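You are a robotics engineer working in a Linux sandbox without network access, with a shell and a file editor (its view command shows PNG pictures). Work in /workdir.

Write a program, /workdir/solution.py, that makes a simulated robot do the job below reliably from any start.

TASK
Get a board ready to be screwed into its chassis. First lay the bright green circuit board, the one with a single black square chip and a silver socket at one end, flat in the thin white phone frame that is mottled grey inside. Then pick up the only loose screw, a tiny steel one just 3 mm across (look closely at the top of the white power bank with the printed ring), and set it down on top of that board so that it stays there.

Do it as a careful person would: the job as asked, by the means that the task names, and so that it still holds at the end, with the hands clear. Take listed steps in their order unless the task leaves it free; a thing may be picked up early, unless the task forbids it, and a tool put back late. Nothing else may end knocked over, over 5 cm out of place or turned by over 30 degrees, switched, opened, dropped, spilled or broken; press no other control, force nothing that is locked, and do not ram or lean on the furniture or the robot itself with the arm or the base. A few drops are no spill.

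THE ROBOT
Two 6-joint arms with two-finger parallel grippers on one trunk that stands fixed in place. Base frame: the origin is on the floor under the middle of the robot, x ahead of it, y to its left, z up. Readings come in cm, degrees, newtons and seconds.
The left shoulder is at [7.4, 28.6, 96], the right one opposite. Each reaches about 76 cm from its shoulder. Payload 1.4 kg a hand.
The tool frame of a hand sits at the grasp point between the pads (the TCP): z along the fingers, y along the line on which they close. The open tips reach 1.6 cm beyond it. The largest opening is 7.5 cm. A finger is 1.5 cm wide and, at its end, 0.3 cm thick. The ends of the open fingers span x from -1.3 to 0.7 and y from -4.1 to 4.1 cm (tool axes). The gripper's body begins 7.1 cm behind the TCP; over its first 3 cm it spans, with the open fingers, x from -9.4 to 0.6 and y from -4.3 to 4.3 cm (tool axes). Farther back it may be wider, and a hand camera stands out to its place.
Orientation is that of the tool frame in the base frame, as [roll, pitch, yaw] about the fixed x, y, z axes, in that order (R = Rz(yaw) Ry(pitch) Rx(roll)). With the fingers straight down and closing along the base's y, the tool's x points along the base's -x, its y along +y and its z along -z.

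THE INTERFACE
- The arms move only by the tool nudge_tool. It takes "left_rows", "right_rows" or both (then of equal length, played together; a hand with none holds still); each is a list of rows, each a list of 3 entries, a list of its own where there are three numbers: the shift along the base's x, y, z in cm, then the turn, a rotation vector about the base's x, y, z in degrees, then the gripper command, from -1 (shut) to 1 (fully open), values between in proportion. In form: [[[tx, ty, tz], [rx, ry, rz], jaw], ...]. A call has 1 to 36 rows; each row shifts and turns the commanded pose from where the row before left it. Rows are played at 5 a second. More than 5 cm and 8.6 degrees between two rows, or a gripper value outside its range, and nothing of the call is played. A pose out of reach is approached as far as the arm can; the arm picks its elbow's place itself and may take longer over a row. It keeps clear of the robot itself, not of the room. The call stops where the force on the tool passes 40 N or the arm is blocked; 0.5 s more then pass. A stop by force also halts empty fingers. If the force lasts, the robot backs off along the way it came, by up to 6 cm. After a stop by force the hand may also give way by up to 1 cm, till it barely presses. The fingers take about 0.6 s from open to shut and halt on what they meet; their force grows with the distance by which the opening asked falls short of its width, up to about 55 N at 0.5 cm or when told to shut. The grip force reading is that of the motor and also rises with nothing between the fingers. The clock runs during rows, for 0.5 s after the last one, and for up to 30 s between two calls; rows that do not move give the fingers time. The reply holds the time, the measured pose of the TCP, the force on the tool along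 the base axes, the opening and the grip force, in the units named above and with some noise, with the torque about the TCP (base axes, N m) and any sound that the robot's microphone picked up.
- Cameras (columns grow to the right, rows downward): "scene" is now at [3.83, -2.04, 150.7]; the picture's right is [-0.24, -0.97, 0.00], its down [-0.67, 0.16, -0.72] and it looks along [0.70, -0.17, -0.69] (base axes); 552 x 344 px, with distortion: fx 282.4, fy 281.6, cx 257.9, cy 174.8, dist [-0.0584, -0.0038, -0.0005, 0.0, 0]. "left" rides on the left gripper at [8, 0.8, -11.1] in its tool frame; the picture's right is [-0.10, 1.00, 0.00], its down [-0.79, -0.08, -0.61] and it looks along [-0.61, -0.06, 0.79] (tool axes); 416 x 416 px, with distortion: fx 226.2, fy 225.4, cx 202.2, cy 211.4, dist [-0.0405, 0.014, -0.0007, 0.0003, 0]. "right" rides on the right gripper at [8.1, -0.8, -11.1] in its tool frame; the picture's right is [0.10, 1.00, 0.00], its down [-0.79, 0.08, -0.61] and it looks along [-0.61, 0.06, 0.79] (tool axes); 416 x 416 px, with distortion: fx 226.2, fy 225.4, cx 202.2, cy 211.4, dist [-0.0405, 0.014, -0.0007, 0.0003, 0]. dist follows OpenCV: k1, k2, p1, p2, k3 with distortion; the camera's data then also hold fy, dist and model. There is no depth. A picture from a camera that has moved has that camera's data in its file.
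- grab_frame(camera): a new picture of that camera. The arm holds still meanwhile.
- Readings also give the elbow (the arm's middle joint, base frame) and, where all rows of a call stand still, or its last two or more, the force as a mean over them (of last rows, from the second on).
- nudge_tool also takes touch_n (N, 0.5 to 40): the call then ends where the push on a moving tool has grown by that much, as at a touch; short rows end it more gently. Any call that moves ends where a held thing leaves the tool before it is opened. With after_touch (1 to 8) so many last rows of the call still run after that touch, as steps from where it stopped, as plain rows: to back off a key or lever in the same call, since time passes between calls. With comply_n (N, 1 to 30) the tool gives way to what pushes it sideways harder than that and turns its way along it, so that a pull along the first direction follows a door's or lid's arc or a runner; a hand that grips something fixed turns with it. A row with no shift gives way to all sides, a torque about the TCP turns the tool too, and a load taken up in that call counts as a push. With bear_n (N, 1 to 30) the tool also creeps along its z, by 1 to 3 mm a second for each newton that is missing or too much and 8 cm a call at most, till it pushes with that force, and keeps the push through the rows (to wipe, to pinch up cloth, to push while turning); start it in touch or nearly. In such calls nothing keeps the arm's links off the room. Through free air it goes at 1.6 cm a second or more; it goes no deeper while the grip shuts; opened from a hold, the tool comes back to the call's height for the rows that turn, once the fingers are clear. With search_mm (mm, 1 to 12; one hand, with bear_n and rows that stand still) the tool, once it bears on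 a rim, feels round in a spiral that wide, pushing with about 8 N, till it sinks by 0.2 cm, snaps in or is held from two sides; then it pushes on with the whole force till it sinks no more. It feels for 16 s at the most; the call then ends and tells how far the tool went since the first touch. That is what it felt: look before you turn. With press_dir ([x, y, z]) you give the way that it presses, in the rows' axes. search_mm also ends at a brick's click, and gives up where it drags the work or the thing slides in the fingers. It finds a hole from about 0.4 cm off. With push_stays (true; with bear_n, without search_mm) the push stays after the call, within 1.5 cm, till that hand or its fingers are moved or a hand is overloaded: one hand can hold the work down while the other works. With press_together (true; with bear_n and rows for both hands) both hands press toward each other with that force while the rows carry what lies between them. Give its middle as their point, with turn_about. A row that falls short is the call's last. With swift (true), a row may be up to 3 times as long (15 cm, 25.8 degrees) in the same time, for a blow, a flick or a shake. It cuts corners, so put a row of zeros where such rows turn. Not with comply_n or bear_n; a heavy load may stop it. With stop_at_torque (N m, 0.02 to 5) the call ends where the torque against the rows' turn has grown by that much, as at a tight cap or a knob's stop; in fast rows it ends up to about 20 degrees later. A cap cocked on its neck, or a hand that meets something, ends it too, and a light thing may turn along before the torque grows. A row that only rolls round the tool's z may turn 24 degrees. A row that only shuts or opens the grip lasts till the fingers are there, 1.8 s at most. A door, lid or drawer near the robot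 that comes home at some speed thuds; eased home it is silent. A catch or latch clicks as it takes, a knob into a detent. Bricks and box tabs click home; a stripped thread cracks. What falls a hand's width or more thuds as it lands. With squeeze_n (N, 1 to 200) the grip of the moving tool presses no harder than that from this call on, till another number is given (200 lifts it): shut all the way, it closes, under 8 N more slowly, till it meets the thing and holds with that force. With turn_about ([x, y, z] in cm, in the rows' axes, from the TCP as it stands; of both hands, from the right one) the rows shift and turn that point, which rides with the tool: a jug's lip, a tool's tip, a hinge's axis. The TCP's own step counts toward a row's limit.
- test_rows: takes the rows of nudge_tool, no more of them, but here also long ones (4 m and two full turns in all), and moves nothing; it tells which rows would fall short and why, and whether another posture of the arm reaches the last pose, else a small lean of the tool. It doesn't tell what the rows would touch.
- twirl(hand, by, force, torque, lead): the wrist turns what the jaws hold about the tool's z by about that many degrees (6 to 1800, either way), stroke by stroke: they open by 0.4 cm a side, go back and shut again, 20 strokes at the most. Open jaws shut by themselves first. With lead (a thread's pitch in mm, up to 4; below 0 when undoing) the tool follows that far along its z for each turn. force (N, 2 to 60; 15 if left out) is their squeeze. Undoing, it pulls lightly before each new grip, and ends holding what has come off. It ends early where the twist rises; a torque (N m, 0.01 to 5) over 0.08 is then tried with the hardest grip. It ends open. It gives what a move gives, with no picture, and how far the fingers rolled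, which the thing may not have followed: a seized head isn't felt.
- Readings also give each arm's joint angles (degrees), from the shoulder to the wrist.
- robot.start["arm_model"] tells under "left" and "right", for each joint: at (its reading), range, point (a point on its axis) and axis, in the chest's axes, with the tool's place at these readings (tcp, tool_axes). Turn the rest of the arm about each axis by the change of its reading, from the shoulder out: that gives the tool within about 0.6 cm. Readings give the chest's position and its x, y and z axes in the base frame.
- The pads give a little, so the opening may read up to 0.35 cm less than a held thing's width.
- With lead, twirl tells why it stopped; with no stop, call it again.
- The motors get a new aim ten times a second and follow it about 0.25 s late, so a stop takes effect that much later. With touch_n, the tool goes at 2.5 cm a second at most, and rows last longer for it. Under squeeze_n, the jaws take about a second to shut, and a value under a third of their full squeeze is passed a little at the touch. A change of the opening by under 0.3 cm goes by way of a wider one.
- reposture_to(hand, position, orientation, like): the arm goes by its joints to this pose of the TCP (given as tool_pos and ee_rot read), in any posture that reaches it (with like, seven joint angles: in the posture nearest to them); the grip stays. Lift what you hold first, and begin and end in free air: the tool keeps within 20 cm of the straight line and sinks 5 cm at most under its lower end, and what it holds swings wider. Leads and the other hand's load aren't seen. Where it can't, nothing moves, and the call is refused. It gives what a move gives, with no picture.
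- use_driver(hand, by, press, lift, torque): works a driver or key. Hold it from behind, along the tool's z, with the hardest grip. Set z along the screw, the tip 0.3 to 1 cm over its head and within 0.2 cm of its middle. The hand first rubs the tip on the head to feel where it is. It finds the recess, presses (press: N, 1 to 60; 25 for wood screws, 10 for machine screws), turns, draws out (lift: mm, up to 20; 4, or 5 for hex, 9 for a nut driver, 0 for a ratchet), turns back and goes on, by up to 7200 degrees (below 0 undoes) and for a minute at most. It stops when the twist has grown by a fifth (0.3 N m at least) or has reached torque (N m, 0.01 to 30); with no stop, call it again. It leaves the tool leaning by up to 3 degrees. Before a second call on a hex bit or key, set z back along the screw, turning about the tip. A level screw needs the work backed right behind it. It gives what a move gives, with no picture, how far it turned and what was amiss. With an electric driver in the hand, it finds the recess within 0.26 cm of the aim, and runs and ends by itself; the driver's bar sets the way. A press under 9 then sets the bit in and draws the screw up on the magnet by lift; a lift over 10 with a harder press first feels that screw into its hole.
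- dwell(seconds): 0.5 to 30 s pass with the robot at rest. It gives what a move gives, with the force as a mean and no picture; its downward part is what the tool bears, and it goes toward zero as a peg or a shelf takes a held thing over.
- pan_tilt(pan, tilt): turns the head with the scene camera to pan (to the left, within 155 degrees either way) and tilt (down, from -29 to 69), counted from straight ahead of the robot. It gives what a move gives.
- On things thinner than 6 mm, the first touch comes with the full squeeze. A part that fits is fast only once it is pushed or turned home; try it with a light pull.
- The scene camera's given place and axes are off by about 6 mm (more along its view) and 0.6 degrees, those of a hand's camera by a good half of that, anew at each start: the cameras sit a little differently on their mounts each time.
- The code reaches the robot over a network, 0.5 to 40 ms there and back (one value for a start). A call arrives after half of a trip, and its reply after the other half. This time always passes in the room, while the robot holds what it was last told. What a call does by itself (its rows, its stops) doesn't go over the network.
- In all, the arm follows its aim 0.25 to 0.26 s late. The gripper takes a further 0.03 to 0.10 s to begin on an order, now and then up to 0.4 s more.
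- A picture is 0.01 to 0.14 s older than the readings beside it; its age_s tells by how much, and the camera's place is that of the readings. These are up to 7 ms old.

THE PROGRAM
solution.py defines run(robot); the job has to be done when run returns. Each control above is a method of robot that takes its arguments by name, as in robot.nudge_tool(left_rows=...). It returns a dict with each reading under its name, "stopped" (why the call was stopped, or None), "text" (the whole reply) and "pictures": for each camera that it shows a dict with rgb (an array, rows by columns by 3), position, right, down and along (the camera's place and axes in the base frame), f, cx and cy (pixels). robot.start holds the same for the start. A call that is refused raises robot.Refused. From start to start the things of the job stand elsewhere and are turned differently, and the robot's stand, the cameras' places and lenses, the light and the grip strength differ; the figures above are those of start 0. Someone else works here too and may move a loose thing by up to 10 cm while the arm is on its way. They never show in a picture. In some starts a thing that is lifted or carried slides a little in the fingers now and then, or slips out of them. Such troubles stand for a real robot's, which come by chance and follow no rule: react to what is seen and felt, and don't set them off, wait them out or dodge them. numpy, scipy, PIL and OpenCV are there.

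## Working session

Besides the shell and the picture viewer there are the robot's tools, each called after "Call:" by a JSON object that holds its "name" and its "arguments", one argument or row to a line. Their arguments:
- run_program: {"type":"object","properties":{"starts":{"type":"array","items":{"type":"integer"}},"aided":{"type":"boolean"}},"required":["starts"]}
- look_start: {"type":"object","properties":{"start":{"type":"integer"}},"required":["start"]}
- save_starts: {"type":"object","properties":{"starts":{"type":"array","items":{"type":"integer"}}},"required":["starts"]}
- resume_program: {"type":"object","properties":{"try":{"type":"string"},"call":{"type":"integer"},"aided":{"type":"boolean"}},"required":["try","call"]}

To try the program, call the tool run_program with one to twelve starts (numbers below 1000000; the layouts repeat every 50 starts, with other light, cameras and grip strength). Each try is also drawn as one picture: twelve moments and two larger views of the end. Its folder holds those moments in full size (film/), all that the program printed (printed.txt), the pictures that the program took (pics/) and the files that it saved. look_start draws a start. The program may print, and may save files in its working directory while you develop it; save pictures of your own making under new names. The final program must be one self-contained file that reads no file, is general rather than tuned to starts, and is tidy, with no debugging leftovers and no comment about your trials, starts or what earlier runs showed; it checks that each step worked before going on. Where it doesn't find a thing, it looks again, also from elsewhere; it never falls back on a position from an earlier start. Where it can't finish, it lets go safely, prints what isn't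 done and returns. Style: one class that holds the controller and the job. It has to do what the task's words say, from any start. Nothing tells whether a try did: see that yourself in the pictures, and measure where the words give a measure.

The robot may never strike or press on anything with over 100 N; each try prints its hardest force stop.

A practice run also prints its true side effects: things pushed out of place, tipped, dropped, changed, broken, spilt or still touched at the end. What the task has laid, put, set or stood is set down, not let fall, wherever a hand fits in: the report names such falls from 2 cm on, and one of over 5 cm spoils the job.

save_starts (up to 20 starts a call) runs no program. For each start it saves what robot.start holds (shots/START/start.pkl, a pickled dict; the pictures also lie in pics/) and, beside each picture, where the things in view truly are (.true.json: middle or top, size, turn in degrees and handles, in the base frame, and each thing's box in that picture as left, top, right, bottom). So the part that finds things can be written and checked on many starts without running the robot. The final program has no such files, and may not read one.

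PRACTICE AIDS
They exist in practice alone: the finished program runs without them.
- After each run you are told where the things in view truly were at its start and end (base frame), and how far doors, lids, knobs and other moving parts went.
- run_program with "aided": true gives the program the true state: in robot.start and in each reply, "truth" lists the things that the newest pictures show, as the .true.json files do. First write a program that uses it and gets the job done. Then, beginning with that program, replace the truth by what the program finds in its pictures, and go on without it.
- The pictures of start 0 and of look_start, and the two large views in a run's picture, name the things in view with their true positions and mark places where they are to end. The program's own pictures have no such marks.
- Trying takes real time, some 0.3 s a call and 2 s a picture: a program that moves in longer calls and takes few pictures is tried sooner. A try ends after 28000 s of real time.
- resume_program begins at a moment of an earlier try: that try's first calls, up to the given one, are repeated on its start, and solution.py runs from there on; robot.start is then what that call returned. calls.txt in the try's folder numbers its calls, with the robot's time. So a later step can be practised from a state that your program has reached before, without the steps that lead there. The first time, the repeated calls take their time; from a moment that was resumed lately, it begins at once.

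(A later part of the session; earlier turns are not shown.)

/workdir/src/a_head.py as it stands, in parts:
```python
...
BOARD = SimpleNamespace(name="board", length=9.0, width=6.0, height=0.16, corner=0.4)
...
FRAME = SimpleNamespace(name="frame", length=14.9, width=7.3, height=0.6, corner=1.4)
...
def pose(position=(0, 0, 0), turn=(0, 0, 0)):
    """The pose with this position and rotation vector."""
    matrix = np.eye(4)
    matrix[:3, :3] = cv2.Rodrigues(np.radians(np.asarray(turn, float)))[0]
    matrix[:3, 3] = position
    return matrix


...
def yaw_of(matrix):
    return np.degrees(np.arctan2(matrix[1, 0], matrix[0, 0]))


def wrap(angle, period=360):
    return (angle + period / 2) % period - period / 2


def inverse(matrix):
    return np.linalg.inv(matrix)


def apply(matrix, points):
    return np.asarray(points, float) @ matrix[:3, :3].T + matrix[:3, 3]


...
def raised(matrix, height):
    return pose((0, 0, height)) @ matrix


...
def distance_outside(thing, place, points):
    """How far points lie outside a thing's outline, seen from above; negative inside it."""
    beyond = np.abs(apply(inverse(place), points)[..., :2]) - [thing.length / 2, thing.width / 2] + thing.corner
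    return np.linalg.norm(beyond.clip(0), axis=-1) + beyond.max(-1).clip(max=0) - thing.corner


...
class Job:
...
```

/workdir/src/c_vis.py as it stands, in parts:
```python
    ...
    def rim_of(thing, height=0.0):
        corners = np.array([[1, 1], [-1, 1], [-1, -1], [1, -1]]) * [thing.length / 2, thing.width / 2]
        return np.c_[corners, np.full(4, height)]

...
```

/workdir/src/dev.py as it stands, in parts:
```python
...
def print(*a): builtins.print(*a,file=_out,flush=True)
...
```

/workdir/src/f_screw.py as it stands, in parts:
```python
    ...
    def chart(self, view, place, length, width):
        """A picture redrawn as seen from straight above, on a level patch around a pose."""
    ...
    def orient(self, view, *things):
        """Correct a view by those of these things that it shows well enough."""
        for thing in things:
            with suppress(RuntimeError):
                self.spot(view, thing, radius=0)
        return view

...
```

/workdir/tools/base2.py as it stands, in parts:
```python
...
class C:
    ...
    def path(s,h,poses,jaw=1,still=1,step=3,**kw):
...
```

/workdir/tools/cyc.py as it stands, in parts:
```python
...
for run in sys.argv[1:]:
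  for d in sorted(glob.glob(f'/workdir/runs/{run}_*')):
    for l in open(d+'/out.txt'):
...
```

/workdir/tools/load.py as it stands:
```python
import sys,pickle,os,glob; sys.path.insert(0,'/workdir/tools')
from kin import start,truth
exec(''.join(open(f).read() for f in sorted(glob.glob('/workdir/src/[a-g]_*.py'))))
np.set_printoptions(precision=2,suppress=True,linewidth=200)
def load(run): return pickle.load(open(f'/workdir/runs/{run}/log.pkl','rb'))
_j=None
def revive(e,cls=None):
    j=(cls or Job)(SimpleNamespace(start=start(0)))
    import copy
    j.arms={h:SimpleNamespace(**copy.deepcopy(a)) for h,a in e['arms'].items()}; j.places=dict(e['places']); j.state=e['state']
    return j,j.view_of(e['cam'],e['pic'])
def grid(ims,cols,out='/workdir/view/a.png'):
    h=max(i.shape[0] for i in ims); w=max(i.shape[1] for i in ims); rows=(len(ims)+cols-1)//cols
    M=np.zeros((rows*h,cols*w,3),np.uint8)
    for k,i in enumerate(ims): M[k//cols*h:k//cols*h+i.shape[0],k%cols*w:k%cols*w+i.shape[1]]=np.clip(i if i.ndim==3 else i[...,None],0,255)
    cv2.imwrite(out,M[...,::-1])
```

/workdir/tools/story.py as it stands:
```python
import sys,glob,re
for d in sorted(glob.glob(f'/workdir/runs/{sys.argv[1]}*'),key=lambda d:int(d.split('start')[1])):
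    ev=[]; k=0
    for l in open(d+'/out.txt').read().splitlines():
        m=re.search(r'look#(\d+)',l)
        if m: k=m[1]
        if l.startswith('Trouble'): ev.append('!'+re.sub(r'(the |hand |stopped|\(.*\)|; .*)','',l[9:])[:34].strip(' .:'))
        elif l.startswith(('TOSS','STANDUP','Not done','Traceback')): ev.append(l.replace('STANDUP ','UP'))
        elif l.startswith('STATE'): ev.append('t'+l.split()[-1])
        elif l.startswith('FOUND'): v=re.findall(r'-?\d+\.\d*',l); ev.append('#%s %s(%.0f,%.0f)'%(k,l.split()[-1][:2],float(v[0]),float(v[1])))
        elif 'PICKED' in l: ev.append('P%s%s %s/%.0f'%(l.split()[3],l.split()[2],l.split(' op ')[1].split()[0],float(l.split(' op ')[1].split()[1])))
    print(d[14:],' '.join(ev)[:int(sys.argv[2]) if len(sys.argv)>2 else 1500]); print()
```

Call:
{"name": "run_program", "arguments": {
  "starts": [131,87,100,101,106,107,109,110,111,114,117,120],
  "aided": true
}}

```text
start 131: the program ran to its end; ended at 214 s after 106 calls; force stops 0; side effects: none; picture: runs/052_start131/film.png
truly, at the start (base frame, cm): charging board middle [40.1, -16.1, 76.3], turned 1.0 degrees; white phone frame middle [57.7, -8.0, 76.3], turned -169.0 degrees; wireless power bank middle [42.9, 10.0, 76.9], turned 0.0 degrees; power bank button middle [45.4, 1.9, 77.9], slid to -0.0 (shut 0.0, open 0.2); red opened phone middle [63.5, 2.0, 76.4], turned -90.0 degrees
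truly, at the end (base frame, cm): charging board middle [56.3, -8.7, 76.9], turned -170.0 degrees; white phone frame middle [57.7, -8.0, 76.3], turned -169.0 degrees; wireless power bank middle [42.8, 9.9, 76.9], turned 0.0 degrees
truly, parts that move: power bank button slides from 0 (shut) to 2 (open) mm: -0 at the start, -0 to -0 on the way, -0 at the end; hot plate dial turns from -50 (shut) to 50 (open) degrees: -50 at the start, -50 to -50 on the way, -50 at the end; charger power button slides from 0 (shut) to 2 (open) mm: -0 at the start, -0 to -0 on the way, -0 at the end; charger lid turns from 0 (shut) to 105 (open) degrees: -0 at the start, -0 to -0 on the way, -0 at the end; hot plate power button slides from 0 (shut) to 2 (open) mm: -0 at the start, -0 to -0 on the way, -0 at the end; alcohol spray bottle trigger turns from 0 (shut) to 20 (open) degrees: -0 at the start, -0 to -0 on the way, -0 at the end

start 87: the program ran to its end; ended at 337 s after 173 calls; force stops 0; side effects: none; picture: runs/052_start87/film.png
truly, at the start (base frame, cm): charging board middle [42.6, -24.0, 76.3], turned -94.0 degrees; white phone frame middle [50.6, -9.9, 76.3], turned -167.0 degrees; wireless power bank middle [52.9, 10.0, 76.9], turned 0.0 degrees; power bank button middle [55.4, 1.9, 77.9], slid to -0.0 (shut 0.0, open 0.2)
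truly, at the end (base frame, cm): charging board middle [50.7, -10.1, 76.9], turned -167.0 degrees; white phone frame middle [50.6, -9.9, 76.3], turned -167.0 degrees; wireless power bank middle [52.9, 9.9, 76.9], turned 0.0 degrees
truly, parts that move: power bank button slides from 0 (shut) to 2 (open) mm: -0 at the start, -0 to -0 on the way, -0 at the end; hot plate dial turns from -50 (shut) to 50 (open) degrees: -50 at the start, -50 to -50 on the way, -50 at the end; hot plate power button slides from 0 (shut) to 2 (open) mm: -0 at the start, -0 to -0 on the way, -0 at the end; charger power button slides from 0 (shut) to 2 (open) mm: -0 at the start, -0 to -0 on the way, -0 at the end

start 100: the program ran to its end; ended at 367 s after 204 calls; force stops 0; side effects: none; picture: runs/052_start100/film.png
truly, at the start (base frame, cm): charging board middle [44.2, -21.7, 76.3], turned -178.0 degrees; white phone frame middle [68.2, -15.0, 76.3], turned 47.0 degrees; wireless power bank middle [52.9, 10.0, 76.9], turned 0.0 degrees; power bank button middle [55.4, 1.9, 77.9], slid to -0.0 (shut 0.0, open 0.2)
truly, at the end (base frame, cm): charging board middle [61.7, -11.0, 76.9], turned -131.0 degrees; white phone frame middle [61.8, -11.1, 76.3], turned 49.0 degrees; wireless power bank middle [52.8, 9.8, 76.9], turned 0.0 degrees
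truly, parts that move: power bank button slides from 0 (shut) to 2 (open) mm: -0 at the start, -0 to -0 on the way, -0 at the end; hot plate dial turns from -50 (shut) to 50 (open) degrees: -50 at the start, -50 to -50 on the way, -50 at the end; charger lid turns from 0 (shut) to 105 (open) degrees: -0 at the start, -0 to -0 on the way, -0 at the end; hot plate power button slides from 0 (shut) to 2 (open) mm: -0 at the start, -0 to -0 on the way, -0 at the end; charger power button slides from 0 (shut) to 2 (open) mm: -0 at the start, -0 to -0 on the way, -0 at the end; alcohol spray bottle trigger turns from 0 (shut) to 20 (open) degrees: -0 at the start, -0 to -0 on the way, -0 at the end

start 101: the program ran to its end; ended at 183 s after 97 calls; force stops 0; side effects: none; picture: runs/052_start101/film.png
truly, at the start (base frame, cm): charging board middle [37.3, -7.1, 76.3], turned -167.0 degrees; white phone frame middle [53.7, -0.2, 76.3], turned -36.0 degrees; wireless power bank middle [42.9, 20.0, 76.9], turned 0.0 degrees; power bank button middle [45.4, 11.9, 77.9], slid to -0.0 (shut 0.0, open 0.2); red opened phone middle [63.5, 12.0, 76.4], turned -90.0 degrees
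truly, at the end (base frame, cm): charging board middle [53.2, -0.5, 76.9], turned 150.0 degrees; white phone frame middle [53.7, -0.2, 76.3], turned -36.0 degrees; wireless power bank middle [42.9, 19.9, 76.9], turned 0.0 degrees
truly, parts that move: power bank button slides from 0 (shut) to 2 (open) mm: -0 at the start, -0 to -0 on the way, -0 at the end; hot plate dial turns from -50 (shut) to 50 (open) degrees: -50 at the start, -50 to -50 on the way, -50 at the end; charger lid turns from 0 (shut) to 105 (open) degrees: -0 at the start, -0 to -0 on the way, -0 at the end; hot plate power button slides from 0 (shut) to 2 (open) mm: -0 at the start, -0 to -0 on the way, -0 at the end; alcohol spray bottle trigger turns from 0 (shut) to 20 (open) degrees: -0 at the start, -0 to -0 on the way, -0 at the end

start 106: the program ran to its end; ended at 398 s after 220 calls; force stops 0; side effects: none; picture: runs/052_start106/film.png
truly, at the start (base frame, cm): charging board middle [47.6, -18.7, 76.3], turned -64.0 degrees; white phone frame middle [64.8, -8.8, 76.3], turned -108.0 degrees; wireless power bank middle [47.9, 15.0, 76.9], turned 0.0 degrees; power bank button middle [50.4, 6.9, 77.9], slid to -0.0 (shut 0.0, open 0.2)
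truly, at the end (base frame, cm): charging board middle [64.7, -8.6, 76.9], turned -109.0 degrees; white phone frame middle [64.8, -8.8, 76.3], turned -108.0 degrees; wireless power bank middle [47.9, 14.9, 76.9], turned 0.0 degrees; power bank button middle [50.4, 6.8, 77.9], slid to -0.0 (shut 0.0, open 0.2)
truly, parts that move: power bank button slides from 0 (shut) to 2 (open) mm: -0 at the start, -0 to -0 on the way, -0 at the end; hot plate dial turns from -50 (shut) to 50 (open) degrees: -50 at the start, -50 to -50 on the way, -50 at the end; charger lid turns from 0 (shut) to 105 (open) degrees: -0 at the start, -0 to -0 on the way, -0 at the end; alcohol spray bottle trigger turns from 0 (shut) to 20 (open) degrees: -0 at the start, -0 to -0 on the way, -0 at the end; hot plate power button slides from 0 (shut) to 2 (open) mm: -0 at the start, -0 to -0 on the way, -0 at the end; charger power button slides from 0 (shut) to 2 (open) mm: -0 at the start, -0 to -0 on the way, -0 at the end

start 107: the program ran to its end; ended at 298 s after 164 calls; force stops 0; side effects: none; picture: runs/052_start107/film.png
truly, at the start (base frame, cm): charging board middle [58.9, -24.5, 76.3], turned 177.0 degrees; white phone frame middle [67.5, -8.5, 76.3], turned 86.0 degrees; wireless power bank middle [52.9, 15.0, 76.9], turned 0.0 degrees; power bank button middle [55.4, 6.9, 77.9], slid to -0.0 (shut 0.0, open 0.2)
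truly, at the end (base frame, cm): charging board middle [67.6, -8.6, 76.9], turned -94.0 degrees; white phone frame middle [67.5, -8.5, 76.3], turned 87.0 degrees; wireless power bank middle [52.9, 14.9, 76.9], turned 0.0 degrees
truly, parts that move: power bank button slides from 0 (shut) to 2 (open) mm: -0 at the start, -0 to -0 on the way, -0 at the end; hot plate dial turns from -50 (shut) to 50 (open) degrees: -50 at the start, -50 to -50 on the way, -50 at the end; charger lid turns from 0 (shut) to 105 (open) degrees: -0 at the start, -0 to -0 on the way, -0 at the end; hot plate power button slides from 0 (shut) to 2 (open) mm: -0 at the start, -0 to -0 on the way, -0 at the end; charger power button slides from 0 (shut) to 2 (open) mm: -0 at the start, -0 to -0 on the way, -0 at the end; soldering iron power button slides from 0 (shut) to 2 (open) mm: -0 at the start, -0 to -0 on the way, -0 at the end

start 109: the program ran to its end; ended at 265 s after 132 calls; force stops 0; side effects: none; picture: runs/052_start109/film.png
truly, at the start (base frame, cm): charging board middle [41.1, -3.6, 76.3], turned -122.0 degrees; white phone frame middle [65.4, 0.0, 76.3], turned -23.0 degrees; wireless power bank middle [47.9, 20.0, 76.9], turned 0.0 degrees; power bank button middle [50.4, 11.9, 77.9], slid to -0.0 (shut 0.0, open 0.2)
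truly, at the end (base frame, cm): charging board middle [64.0, 0.5, 76.9], turned -22.0 degrees; white phone frame middle [65.4, -0.1, 76.3], turned -22.0 degrees; wireless power bank middle [47.9, 20.0, 76.9], turned 0.0 degrees; power bank button middle [50.4, 11.9, 77.9], slid to -0.0 (shut 0.0, open 0.2)
truly, parts that move: power bank button slides from 0 (shut) to 2 (open) mm: -0 at the start, -0 to -0 on the way, -0 at the end; hot plate dial turns from -50 (shut) to 50 (open) degrees: -50 at the start, -50 to -50 on the way, -50 at the end; hot plate power button slides from 0 (shut) to 2 (open) mm: -0 at the start, -0 to -0 on the way, -0 at the end; charger lid turns from 0 (shut) to 105 (open) degrees: -0 at the start, -0 to -0 on the way, -0 at the end; alcohol spray bottle trigger turns from 0 (shut) to 20 (open) degrees: -0 at the start, -0 to -0 on the way, -0 at the end; charger power button slides from 0 (shut) to 2 (open) mm: -0 at the start, -0 to -0 on the way, -0 at the end

start 110: the program ran to its end; ended at 459 s after 252 calls; force stops 0; side effects: none; picture: runs/052_start110/film.png
truly, at the start (base frame, cm): charging board middle [42.5, -17.8, 76.3], turned 171.0 degrees; white phone frame middle [69.4, -8.6, 76.3], turned -107.0 degrees; wireless power bank middle [52.9, 15.0, 76.9], turned 0.0 degrees; power bank button middle [55.4, 6.9, 77.9], slid to -0.0 (shut 0.0, open 0.2)
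truly, at the end (base frame, cm): charging board middle [69.6, -8.6, 76.9], turned -108.0 degrees; white phone frame middle [69.4, -8.6, 76.3], turned -107.0 degrees; wireless power bank middle [52.8, 14.9, 76.9], turned 0.0 degrees
truly, parts that move: power bank button slides from 0 (shut) to 2 (open) mm: -0 at the start, -0 to -0 on the way, -0 at the end; hot plate dial turns from -50 (shut) to 50 (open) degrees: -50 at the start, -50 to -50 on the way, -50 at the end; charger lid turns from 0 (shut) to 105 (open) degrees: -0 at the start, -0 to -0 on the way, -0 at the end; hot plate power button slides from 0 (shut) to 2 (open) mm: -0 at the start, -0 to -0 on the way, -0 at the end; charger power button slides from 0 (shut) to 2 (open) mm: -0 at the start, -0 to -0 on the way, -0 at the end

start 111: the program ran to its end; ended at 320 s after 183 calls; force stops 0; side effects: none; picture: runs/052_start111/film.png
truly, at the start (base frame, cm): charging board middle [36.4, -16.1, 76.3], turned -80.0 degrees; white phone frame middle [57.6, -11.0, 76.3], turned 105.0 degrees; power bank button middle [45.4, 6.9, 77.9], slid to -0.0 (shut 0.0, open 0.2); wireless power bank middle [42.9, 15.0, 76.9], turned 0.0 degrees; red opened phone middle [63.5, 7.0, 76.4], turned -90.0 degrees
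truly, at the end (base frame, cm): charging board middle [57.7, -11.3, 76.9], turned -76.0 degrees; white phone frame middle [57.6, -11.0, 76.3], turned 105.0 degrees; wireless power bank middle [43.3, 15.8, 76.9], turned 0.0 degrees
truly, parts that move: power bank button slides from 0 (shut) to 2 (open) mm: -0 at the start, -0 to -0 on the way, -0 at the end; hot plate dial turns from -50 (shut) to 50 (open) degrees: -50 at the start, -50 to -50 on the way, -50 at the end; charger lid turns from 0 (shut) to 105 (open) degrees: -0 at the start, -0 to -0 on the way, -0 at the end; charger power button slides from 0 (shut) to 2 (open) mm: -0 at the start, -0 to -0 on the way, -0 at the end; hot plate power button slides from 0 (shut) to 2 (open) mm: -0 at the start, -0 to -0 on the way, -0 at the end; alcohol spray bottle trigger turns from 0 (shut) to 20 (open) degrees: -0 at the start, -0 to -0 on the way, -0 at the end

start 114: the program ran to its end; ended at 335 s after 199 calls; force stops 0; side effects: none; picture: runs/052_start114/film.png
truly, at the start (base frame, cm): charging board middle [35.0, -4.8, 76.3], turned -160.0 degrees; white phone frame middle [48.0, -2.0, 76.3], turned -90.0 degrees; wireless power bank middle [42.9, 15.0, 76.9], turned 0.0 degrees; power bank button middle [45.4, 6.9, 77.9], slid to -0.0 (shut 0.0, open 0.2); red opened phone middle [63.5, 7.0, 76.4], turned -90.0 degrees
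truly, at the end (base frame, cm): charging board middle [48.0, -1.5, 76.9], turned -91.0 degrees; white phone frame middle [48.0, -2.0, 76.3], turned -90.0 degrees; wireless power bank middle [43.1, 15.5, 76.9], turned 0.0 degrees; power bank button middle [45.6, 7.3, 77.9], slid to -0.0 (shut 0.0, open 0.2)
truly, parts that move: power bank button slides from 0 (shut) to 2 (open) mm: -0 at the start, -0 to -0 on the way, -0 at the end; hot plate dial turns from -50 (shut) to 50 (open) degrees: -50 at the start, -50 to -50 on the way, -50 at the end; hot plate power button slides from 0 (shut) to 2 (open) mm: -0 at the start, -0 to -0 on the way, -0 at the end; charger lid turns from 0 (shut) to 105 (open) degrees: -0 at the start, -0 to -0 on the way, -0 at the end; charger power button slides from 0 (shut) to 2 (open) mm: -0 at the start, -0 to -0 on the way, -0 at the end

start 117: the program ran to its end; ended at 314 s after 170 calls; force stops 0; side effects: none; picture: runs/052_start117/film.png
truly, at the start (base frame, cm): charging board middle [44.1, -17.0, 76.3], turned -114.0 degrees; white phone frame middle [57.1, -2.7, 76.3], turned 150.0 degrees; power bank button middle [50.4, 11.9, 77.9], slid to -0.0 (shut 0.0, open 0.2); wireless power bank middle [47.9, 20.0, 76.9], turned 0.0 degrees; red opened phone middle [68.5, 12.0, 76.4], turned -90.0 degrees
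truly, at the end (base frame, cm): charging board middle [57.1, -3.2, 76.9], turned -31.0 degrees; white phone frame middle [57.1, -2.7, 76.3], turned 150.0 degrees; wireless power bank middle [47.9, 20.0, 76.9], turned 0.0 degrees
truly, parts that move: power bank button slides from 0 (shut) to 2 (open) mm: -0 at the start, -0 to -0 on the way, -0 at the end; hot plate dial turns from -50 (shut) to 50 (open) degrees: -50 at the start, -50 to -50 on the way, -50 at the end; charger lid turns from 0 (shut) to 105 (open) degrees: -0 at the start, -0 to -0 on the way, -0 at the end; hot plate power button slides from 0 (shut) to 2 (open) mm: -0 at the start, -0 to -0 on the way, -0 at the end; alcohol spray bottle trigger turns from 0 (shut) to 20 (open) degrees: -0 at the start, -0 to -0 on the way, -0 at the end

start 120: the program ran to its end; ended at 273 s after 150 calls; force stops 0; side effects: none; picture: runs/052_start120/film.png
truly, at the start (base frame, cm): charging board middle [44.5, -17.5, 76.3], turned 77.0 degrees; white phone frame middle [57.2, -7.6, 76.3], turned -116.0 degrees; wireless power bank middle [42.9, 15.0, 76.9], turned 0.0 degrees; power bank button middle [45.4, 6.9, 77.9], slid to -0.0 (shut 0.0, open 0.2); red opened phone middle [63.5, 7.0, 76.4], turned -90.0 degrees
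truly, at the end (base frame, cm): charging board middle [57.2, -7.8, 76.9], turned 64.0 degrees; white phone frame middle [57.2, -7.6, 76.3], turned -116.0 degrees; wireless power bank middle [42.9, 15.0, 76.9], turned 0.0 degrees
truly, parts that move: power bank button slides from 0 (shut) to 2 (open) mm: -0 at the start, -0 to -0 on the way, -0 at the end; hot plate dial turns from -50 (shut) to 50 (open) degrees: -50 at the start, -50 to -50 on the way, -50 at the end; hot plate power button slides from 0 (shut) to 2 (open) mm: -0 at the start, -0 to -0 on the way, -0 at the end; charger lid turns from 0 (shut) to 105 (open) degrees: -0 at the start, -0 to -0 on the way, -0 at the end; alcohol spray bottle trigger turns from 0 (shut) to 20 (open) degrees: -0 at the start, -0 to -0 on the way, -0 at the end
```

```bash
cd /workdir && python3 tools/story.py 052 700 | grep .; python3 tools/fin.py 052; cat tools/fin.py | head -20
```

```text
052_start87 !frame is no longer where it was !right :  in row 8 : held thing lef #26 ba(54,13) Pl22 0.1/4 #33 bo(48,-9)
052_start100 #11 ba(53,11) Pl14 0.26/9 #18 ba(53,11) Pl14 0.0/55 #26 No(47,-4) !fingers missed screw #31 No(47,-4) Pr14 0.0/46 #35 bo(62,-13)
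052_start101 #10 ba(43,21) Pl14 0.0/55 #16 bo(52,-1)
052_start106 #10 ba(48,17) Pl14 0.0/41 #18 ba(48,18) Pl14 0.0/53 #24 No(42,0) Pr14 0.24/10 #30 No(42,-1) Pr14 0.06/9 #35 bo(64,-10)
052_start107 #11 ba(53,17) Pl14 0.11/3 #18 No(47,-2) Pr14 0.0/32 #21 No(47,-2) Pr14 0.0/55 #27 bo(67,-10)
052_start109 #10 ba(48,21) Pl14 0.0/52 #17 bo(64,1)
052_start110 #11 ba(53,16) !fingers missed screw #20 ba(53,17) Pl14 0.0/53 #28 No(47,-0) Pr14 0.03/20 #33 No(48,-0) Pr14 0.0/53 #39 bo(69,-10)
052_start111 !right :  in row 15 : held thing le #18 ba(43,17) Pl14 0.0/59 #30 bo(57,-12)
052_start114 !right :  in row 19 : held thing le #19 ba(43,16) Pl14 0.26/8 #29 ba(43,17) Pl14 0.0/55 #36 bo(48,-1)
052_start117 !right :  in row 17 : held thing le #18 ba(48,22) Pl14 0.06/9 #28 bo(59,-5)
052_start120 !right :  in row 13 : held thing le #18 ba(43,17) Pl14 0.09/5 #25 bo(57,-5)
052_start131 #11 ba(43,11) Pl14 0.06/9 #18 bo(54,-8)
import sys; sys.path.insert(0,'/workdir/tools')
from load import *
# fin.py run: the last close look of each try, charted on the frame
ims=[]
for d in sorted(glob.glob(f'/workdir/runs/{sys.argv[1]}_*'),key=lambda d:int(d.split('start')[1])):
    r=d.split('/')[-1]; L=load(r); j,v=revive(L[-1])
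    if v.name=='scene': continue
    j.orient(v,FRAME); c=j.chart(v,raised(j.places['frame'],.8),16,8.5)
    im=cv2.resize(255*(c.rgb/np.percentile(c.rgb,99.5)).clip(0,1)**.8,None,fx=1.15,fy=1.15,interpolation=cv2.INTER_CUBIC)
    cv2.putText(im,r[4:],(3,14),0,.5,(255,255,0),1); ims.append(im)
grid(ims,4)
```

View /workdir/view/a.png

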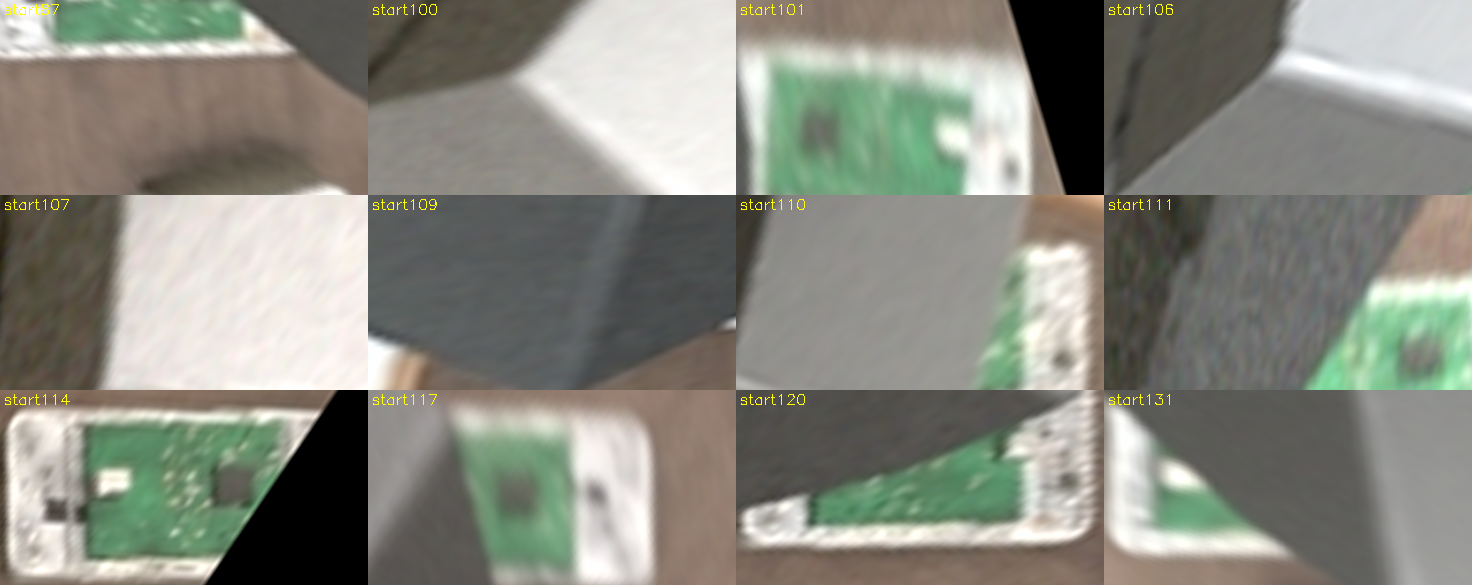

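```bash
cd /workdir && cat > tools/fin.py <<'E'
import sys; sys.path.insert(0,'/workdir/tools')
from load import *
import re
# fin.py run: the program's own last look at the board, charted on the frame, with the spot it takes for the screw
ims=[]
for d in sorted(glob.glob(f'/workdir/runs/{sys.argv[1]}_*'),key=lambda d:int(d.split('start')[1])):
    r=d.split('/')[-1]; L=load(r); o=open(d+'/out.txt').read()
    k=int(re.findall(r'look#(\d+)',o[:o.rindex('specks board')])[-1]); j,v=revive(L[k]); S=L[-1]['screw']
    c=re.findall(r'CLOSE.*\n.*look#(\d+)',o)
    if c: j,v=revive(L[int(c[-1])]); S=L[int(c[-1])]['screw']
    j.orient(v,FRAME); c=j.chart(v,raised(j.places['frame'],.8),16,8.5)
    im=cv2.resize(255*(c.rgb/np.percentile(c.rgb,99.5)).clip(0,1)**.8,None,fx=1.15,fy=1.15,interpolation=cv2.INTER_CUBIC)
    cv2.putText(im,r[4:],(3,14),0,.5,(255,255,0),1); ims.append(im)
grid(ims,4)
E
python3 tools/fin.py 052; grep -h CLOSE runs/052*/out.txt | tr '\n' ';'
```

```text
CLOSE 7 39;CLOSE 7 42;CLOSE 0 22;CLOSE 7 36;CLOSE 7 36;CLOSE 0 22;CLOSE 5 47;CLOSE 1 45;CLOSE 0 34;CLOSE 3 46;CLOSE -1 44;CLOSE 0 40;CLOSE 1 42;CLOSE -1 44;CLOSE 0 40;CLOSE 1 42;CLOSE -1 44;CLOSE 0 40;CLOSE 7 36;CLOSE 7 36;CLOSE 0 22;CLOSE 7 36;CLOSE 7 36;CLOSE 0 22;CLOSE 7 42;CLOSE 7 45;CLOSE 0 28;CLOSE 7 39;CLOSE 7 42;CLOSE 0 22;CLOSE 7 36;CLOSE 7 36;CLOSE 0 22;CLOSE 7 36;CLOSE 7 36;CLOSE 0 22;
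```

View /workdir/view/a.png

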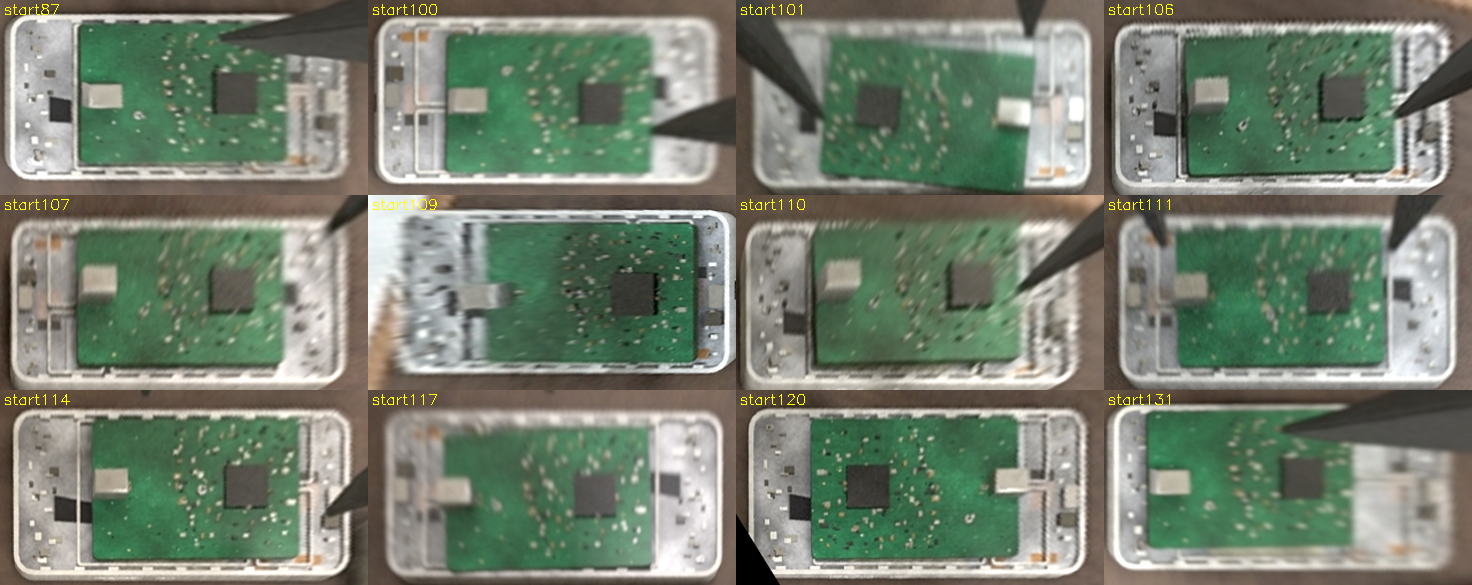

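```bash
cd /workdir && cat > tools/shift.py <<'E'
import sys; sys.path.insert(0,'/workdir/tools')
from load import *
import re
def P(t): return pose((*t['centre'][:2],0),(0,0,t['yaw']))
for run in sys.argv[1:]:
  for d in sorted(glob.glob(f'/workdir/runs/{run}_*'),key=lambda d:int(d.split('start')[1])):
    r=d.split('/')[-1]; L=load(r); o=open(d+'/out.txt').read()
    if 'FOUND' not in o: continue
    k=int(re.findall(r'look#(\d+)',o[:o.index('FOUND')])[-1]); T={}; res=[]
    for i,e in enumerate(L):
        T.update(e['truth'])
        if i in (k,len(L)-1):
            b,f=P(T['charging board']),P(T['white phone frame']); m=inverse(f)@b
            res.append((m,distance_outside(SimpleNamespace(length=14.9,width=7.3,corner=0),f,apply(b,Job.rim_of(BOARD))).max()))
    (a,oa),(b,ob)=res; pl=re.findall(r'PLAN (\w+) board \((.*)\) ',o)[-1]
    sc=[x for x in re.findall(r'specks board (\S+?)@',o)]
    print(r[4:],'laid y%.1f %+.0f over %.2f | end y%.1f %+.0f over %.2f | shift %.2f'%(a[1,3],wrap(yaw_of(a),180),oa,b[1,3],wrap(yaw_of(b),180),ob,np.linalg.norm((a-b)[:2,3])),pl,sc)
E
python3 tools/shift.py 050 052; awk "/PICKED/{p=1} p" runs/052_start101/out.txt | head -16 | cut -c1-190
```

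```text
start82 laid y0.1 +0 over -0.55 | end y0.3 +0 over -0.35 | shift 0.20 ('right', '(2.1, -1.2, 0.16), 36') ['23.9']
start83 laid y-0.2 +0 over -0.43 | end y-0.3 +0 over -0.33 | shift 0.10 ('left', '(2.1, 1.2, 0.16), 24') ['25.2']
start84 laid y-0.3 +1 over -0.29 | end y-0.3 +1 over -0.31 | shift 0.10 ('left', '(2.1, 1.2, 0.16), 38') ['23.5']
start85 laid y0.5 +0 over -0.14 | end y0.5 +0 over -0.16 | shift 0.10 ('left', '(-2.6, 0, 0.16), 46') ['14.5']
start86 laid y-0.1 +0 over -0.55 | end y-0.1 +0 over -0.55 | shift 0.00 ('left', '(2.1, 1.2, 0.16), 36') ['32.9']
start87 laid y0.3 +0 over -0.34 | end y0.6 +0 over -0.10 | shift 0.28 ('right', '(2, 0, 0.16), 16') ['2.3', '2.5', '2.5', '28.9']
start88 laid y0.1 +1 over -0.49 | end y0.2 +1 over -0.35 | shift 0.14 ('left', '(2.1, -1.2, 0.16), 38') ['29.2']
start89 laid y0.1 +0 over -0.56 | end y0.2 +0 over -0.46 | shift 0.10 ('left', '(2.1, -1.2, 0.16), 20') ['30.2']
start121 laid y0.1 +0 over -0.55 | end y0.2 +0 over -0.45 | shift 0.14 ('left', '(2.1, -1.2, 0.16), 30') ['29.5']
start127 laid y-0.1 +1 over -0.44 | end y-0.2 +1 over -0.32 | shift 0.14 ('left', '(2.1, 1.2, 0.16), 40') ['31.9']
start130 laid y-0.3 +0 over -0.34 | end y-0.2 +0 over -0.44 | shift 0.10 ('left', '(2.1, -1.2, 0.16), 28') ['28.5']
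start131 laid y0.1 -1 over -0.51 | end y0.1 -1 over -0.51 | shift 0.00 ('right', '(2, 0, 0.16), 16') []
start87 laid y0.2 +0 over -0.43 | end y0.2 +0 over -0.43 | shift 0.00 ('left', '(2.1, -1.2, 0.16), 32') ['29.8']
start100 laid y0.1 +0 over -0.51 | end y0.1 +0 over -0.51 | shift 0.00 ('right', '(2.1, 1.2, 0.16), 24') ['26.3']
start101 laid y0.0 +1 over -0.55 | end y-0.5 +6 over 0.34 | shift 0.57 ('left', '(2, 0, 0.16), 16') ['29.0']
start106 laid y-0.2 -1 over -0.42 | end y-0.2 -1 over -0.42 | shift 0.00 ('right', '(2.1, -1.2, 0.16), 42') ['21.7']
start107 laid y-0.1 -1 over -0.47 | end y-0.1 -1 over -0.47 | shift 0.00 ('right', '(2.1, -1.2, 0.16), 38') ['23.0']
start109 laid y0.0 +0 over -0.62 | end y0.0 +0 over -0.62 | shift 0.00 ('left', '(0, 0, 0.16), 42') ['18.8']
start110 laid y0.2 -1 over -0.38 | end y0.2 -1 over -0.38 | shift 0.00 ('right', '(2.1, -1.2, 0.16), 40') ['20.7']
start111 laid y0.0 -1 over -0.56 | end y-0.0 -1 over -0.55 | shift 0.10 ('left', '(-0.3, -1.4, 0.16), 46') ['11.7']
start114 laid y-0.1 +0 over -0.55 | end y0.0 -1 over -0.57 | shift 0.14 ('left', '(0, 0, 0.16), 12') ['23.2']
start117 laid y0.2 -1 over -0.36 | end y0.4 -1 over -0.14 | shift 0.22 ('left', '(2, 0, 0.16), 36') ['22.7']
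start120 laid y0.1 +0 over -0.56 | end y0.1 +0 over -0.56 | shift 0.00 ('left', '(2.1, 1.2, 0.16), 36') ['26.9']
start131 laid y0.1 -1 over -0.43 | end y0.4 -1 over -0.15 | shift 0.32 ('left', '(2.1, -1.2, 0.16), 30') ['29.5']
    PICKED lean 14 l true [43.31 21.65 78.07] lag [0.25 0.09 0.48] [ 0.1 -0.8  0.1] F [-1.48, 0.36, 1.49] op 0.0 55.4  132.3
  look#15 left t=140 board[53.6, -0.1, 76.9]/145.0/0
    spot frame [53.85 -1.7  76.  ] 144.6 err [ 2.97  3.81  0.   -0.82] q [33.  58.2 54.5 43.1 89.5  0. ]
    poised l true [52.25 -0.48 78.58] lag [ 0.07 -0.01  0.43] [-0.2 -0.5 -0. ] F [1.3, -0.4, 1.6] op 0.0 54.7  143.6
    trace z-floor/aim-floor 2.39/1.60 1.87/1.25 1.64/0.90 1.60/0.55 1.60/0.20 1.55/-0.15 1.72/0.97
    down l true [52.36 -0.51 77.07] lag [ 0.45 -0.21  0.75] [-0.7 -1.1 -0. ] F [9.0, -5.0, 3.2] op 0.0 54.1  150.6
    landed miss [ 0.52 -0.26  0.12] [-0.7 -1.1  0. ] l true [52.36 -0.51 77.07] lag [ 0.45 -0.21  0.75] [-0.7 -1.1 -0. ] F [9.0, -5.0, 3.2] op 0.0 54.1  150.6
    jaw 0.7 l true [52.13 -0.43 77.03] lag [ 0.22 -0.13  0.71] [-0.5 -0.7 -0.1] F [3.38, -2.17, 1.66] op 0.66 0.2  152.4
  look#16 left t=156 board[53.2, -0.5, 76.9]/150.0/0
    spot frame [53.86 -1.58 76.  ] 144.8 err [ 2.89  4.1   0.   -1.03] q [33.3 52.8 56.1 44.6 89.6  0. ]
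    seated True [0.23 0.56 0.6 ] 5.744840096731704
    specks board 29.0@[52.2 -0.5] 4.7@[54.4 -4.8] 1.7@[54.8 -1.4]
FOUND [52.17 -0.55 76.16] board
    jaw 7.5 l true [52.34 -0.58 83.67] lag [-0.17  0.23 -0.7 ] [0.2 0.5 0. ] F [4.78, -3.23, -0.12] op 7.49 0.0  158.0
CLOSE 7 36
  look#17 right t=170 board[53.2, -0.5, 76.9]/150.0/0 screw[52.0, 0.9, 76.9]/-94.0/0
```

```bash
cd /workdir && cp -r src src_old8 && cat build.sh && wc -l src/*.py && ls runs | tail -5
```

```text
#!/bin/bash
cd /workdir; cat src/[a-g]_*.py "$@" > solution.py; python3 -m py_compile solution.py
  138 src/a_head.py
  278 src/b_kin.py
  194 src/c_vis.py
  100 src/d_find.py
   77 src/dev.py
  151 src/e_board.py
  308 src/f_screw.py
   49 src/g_job.py
 1295 total
052_start114
052_start117
052_start120
052_start131
052_start87
```

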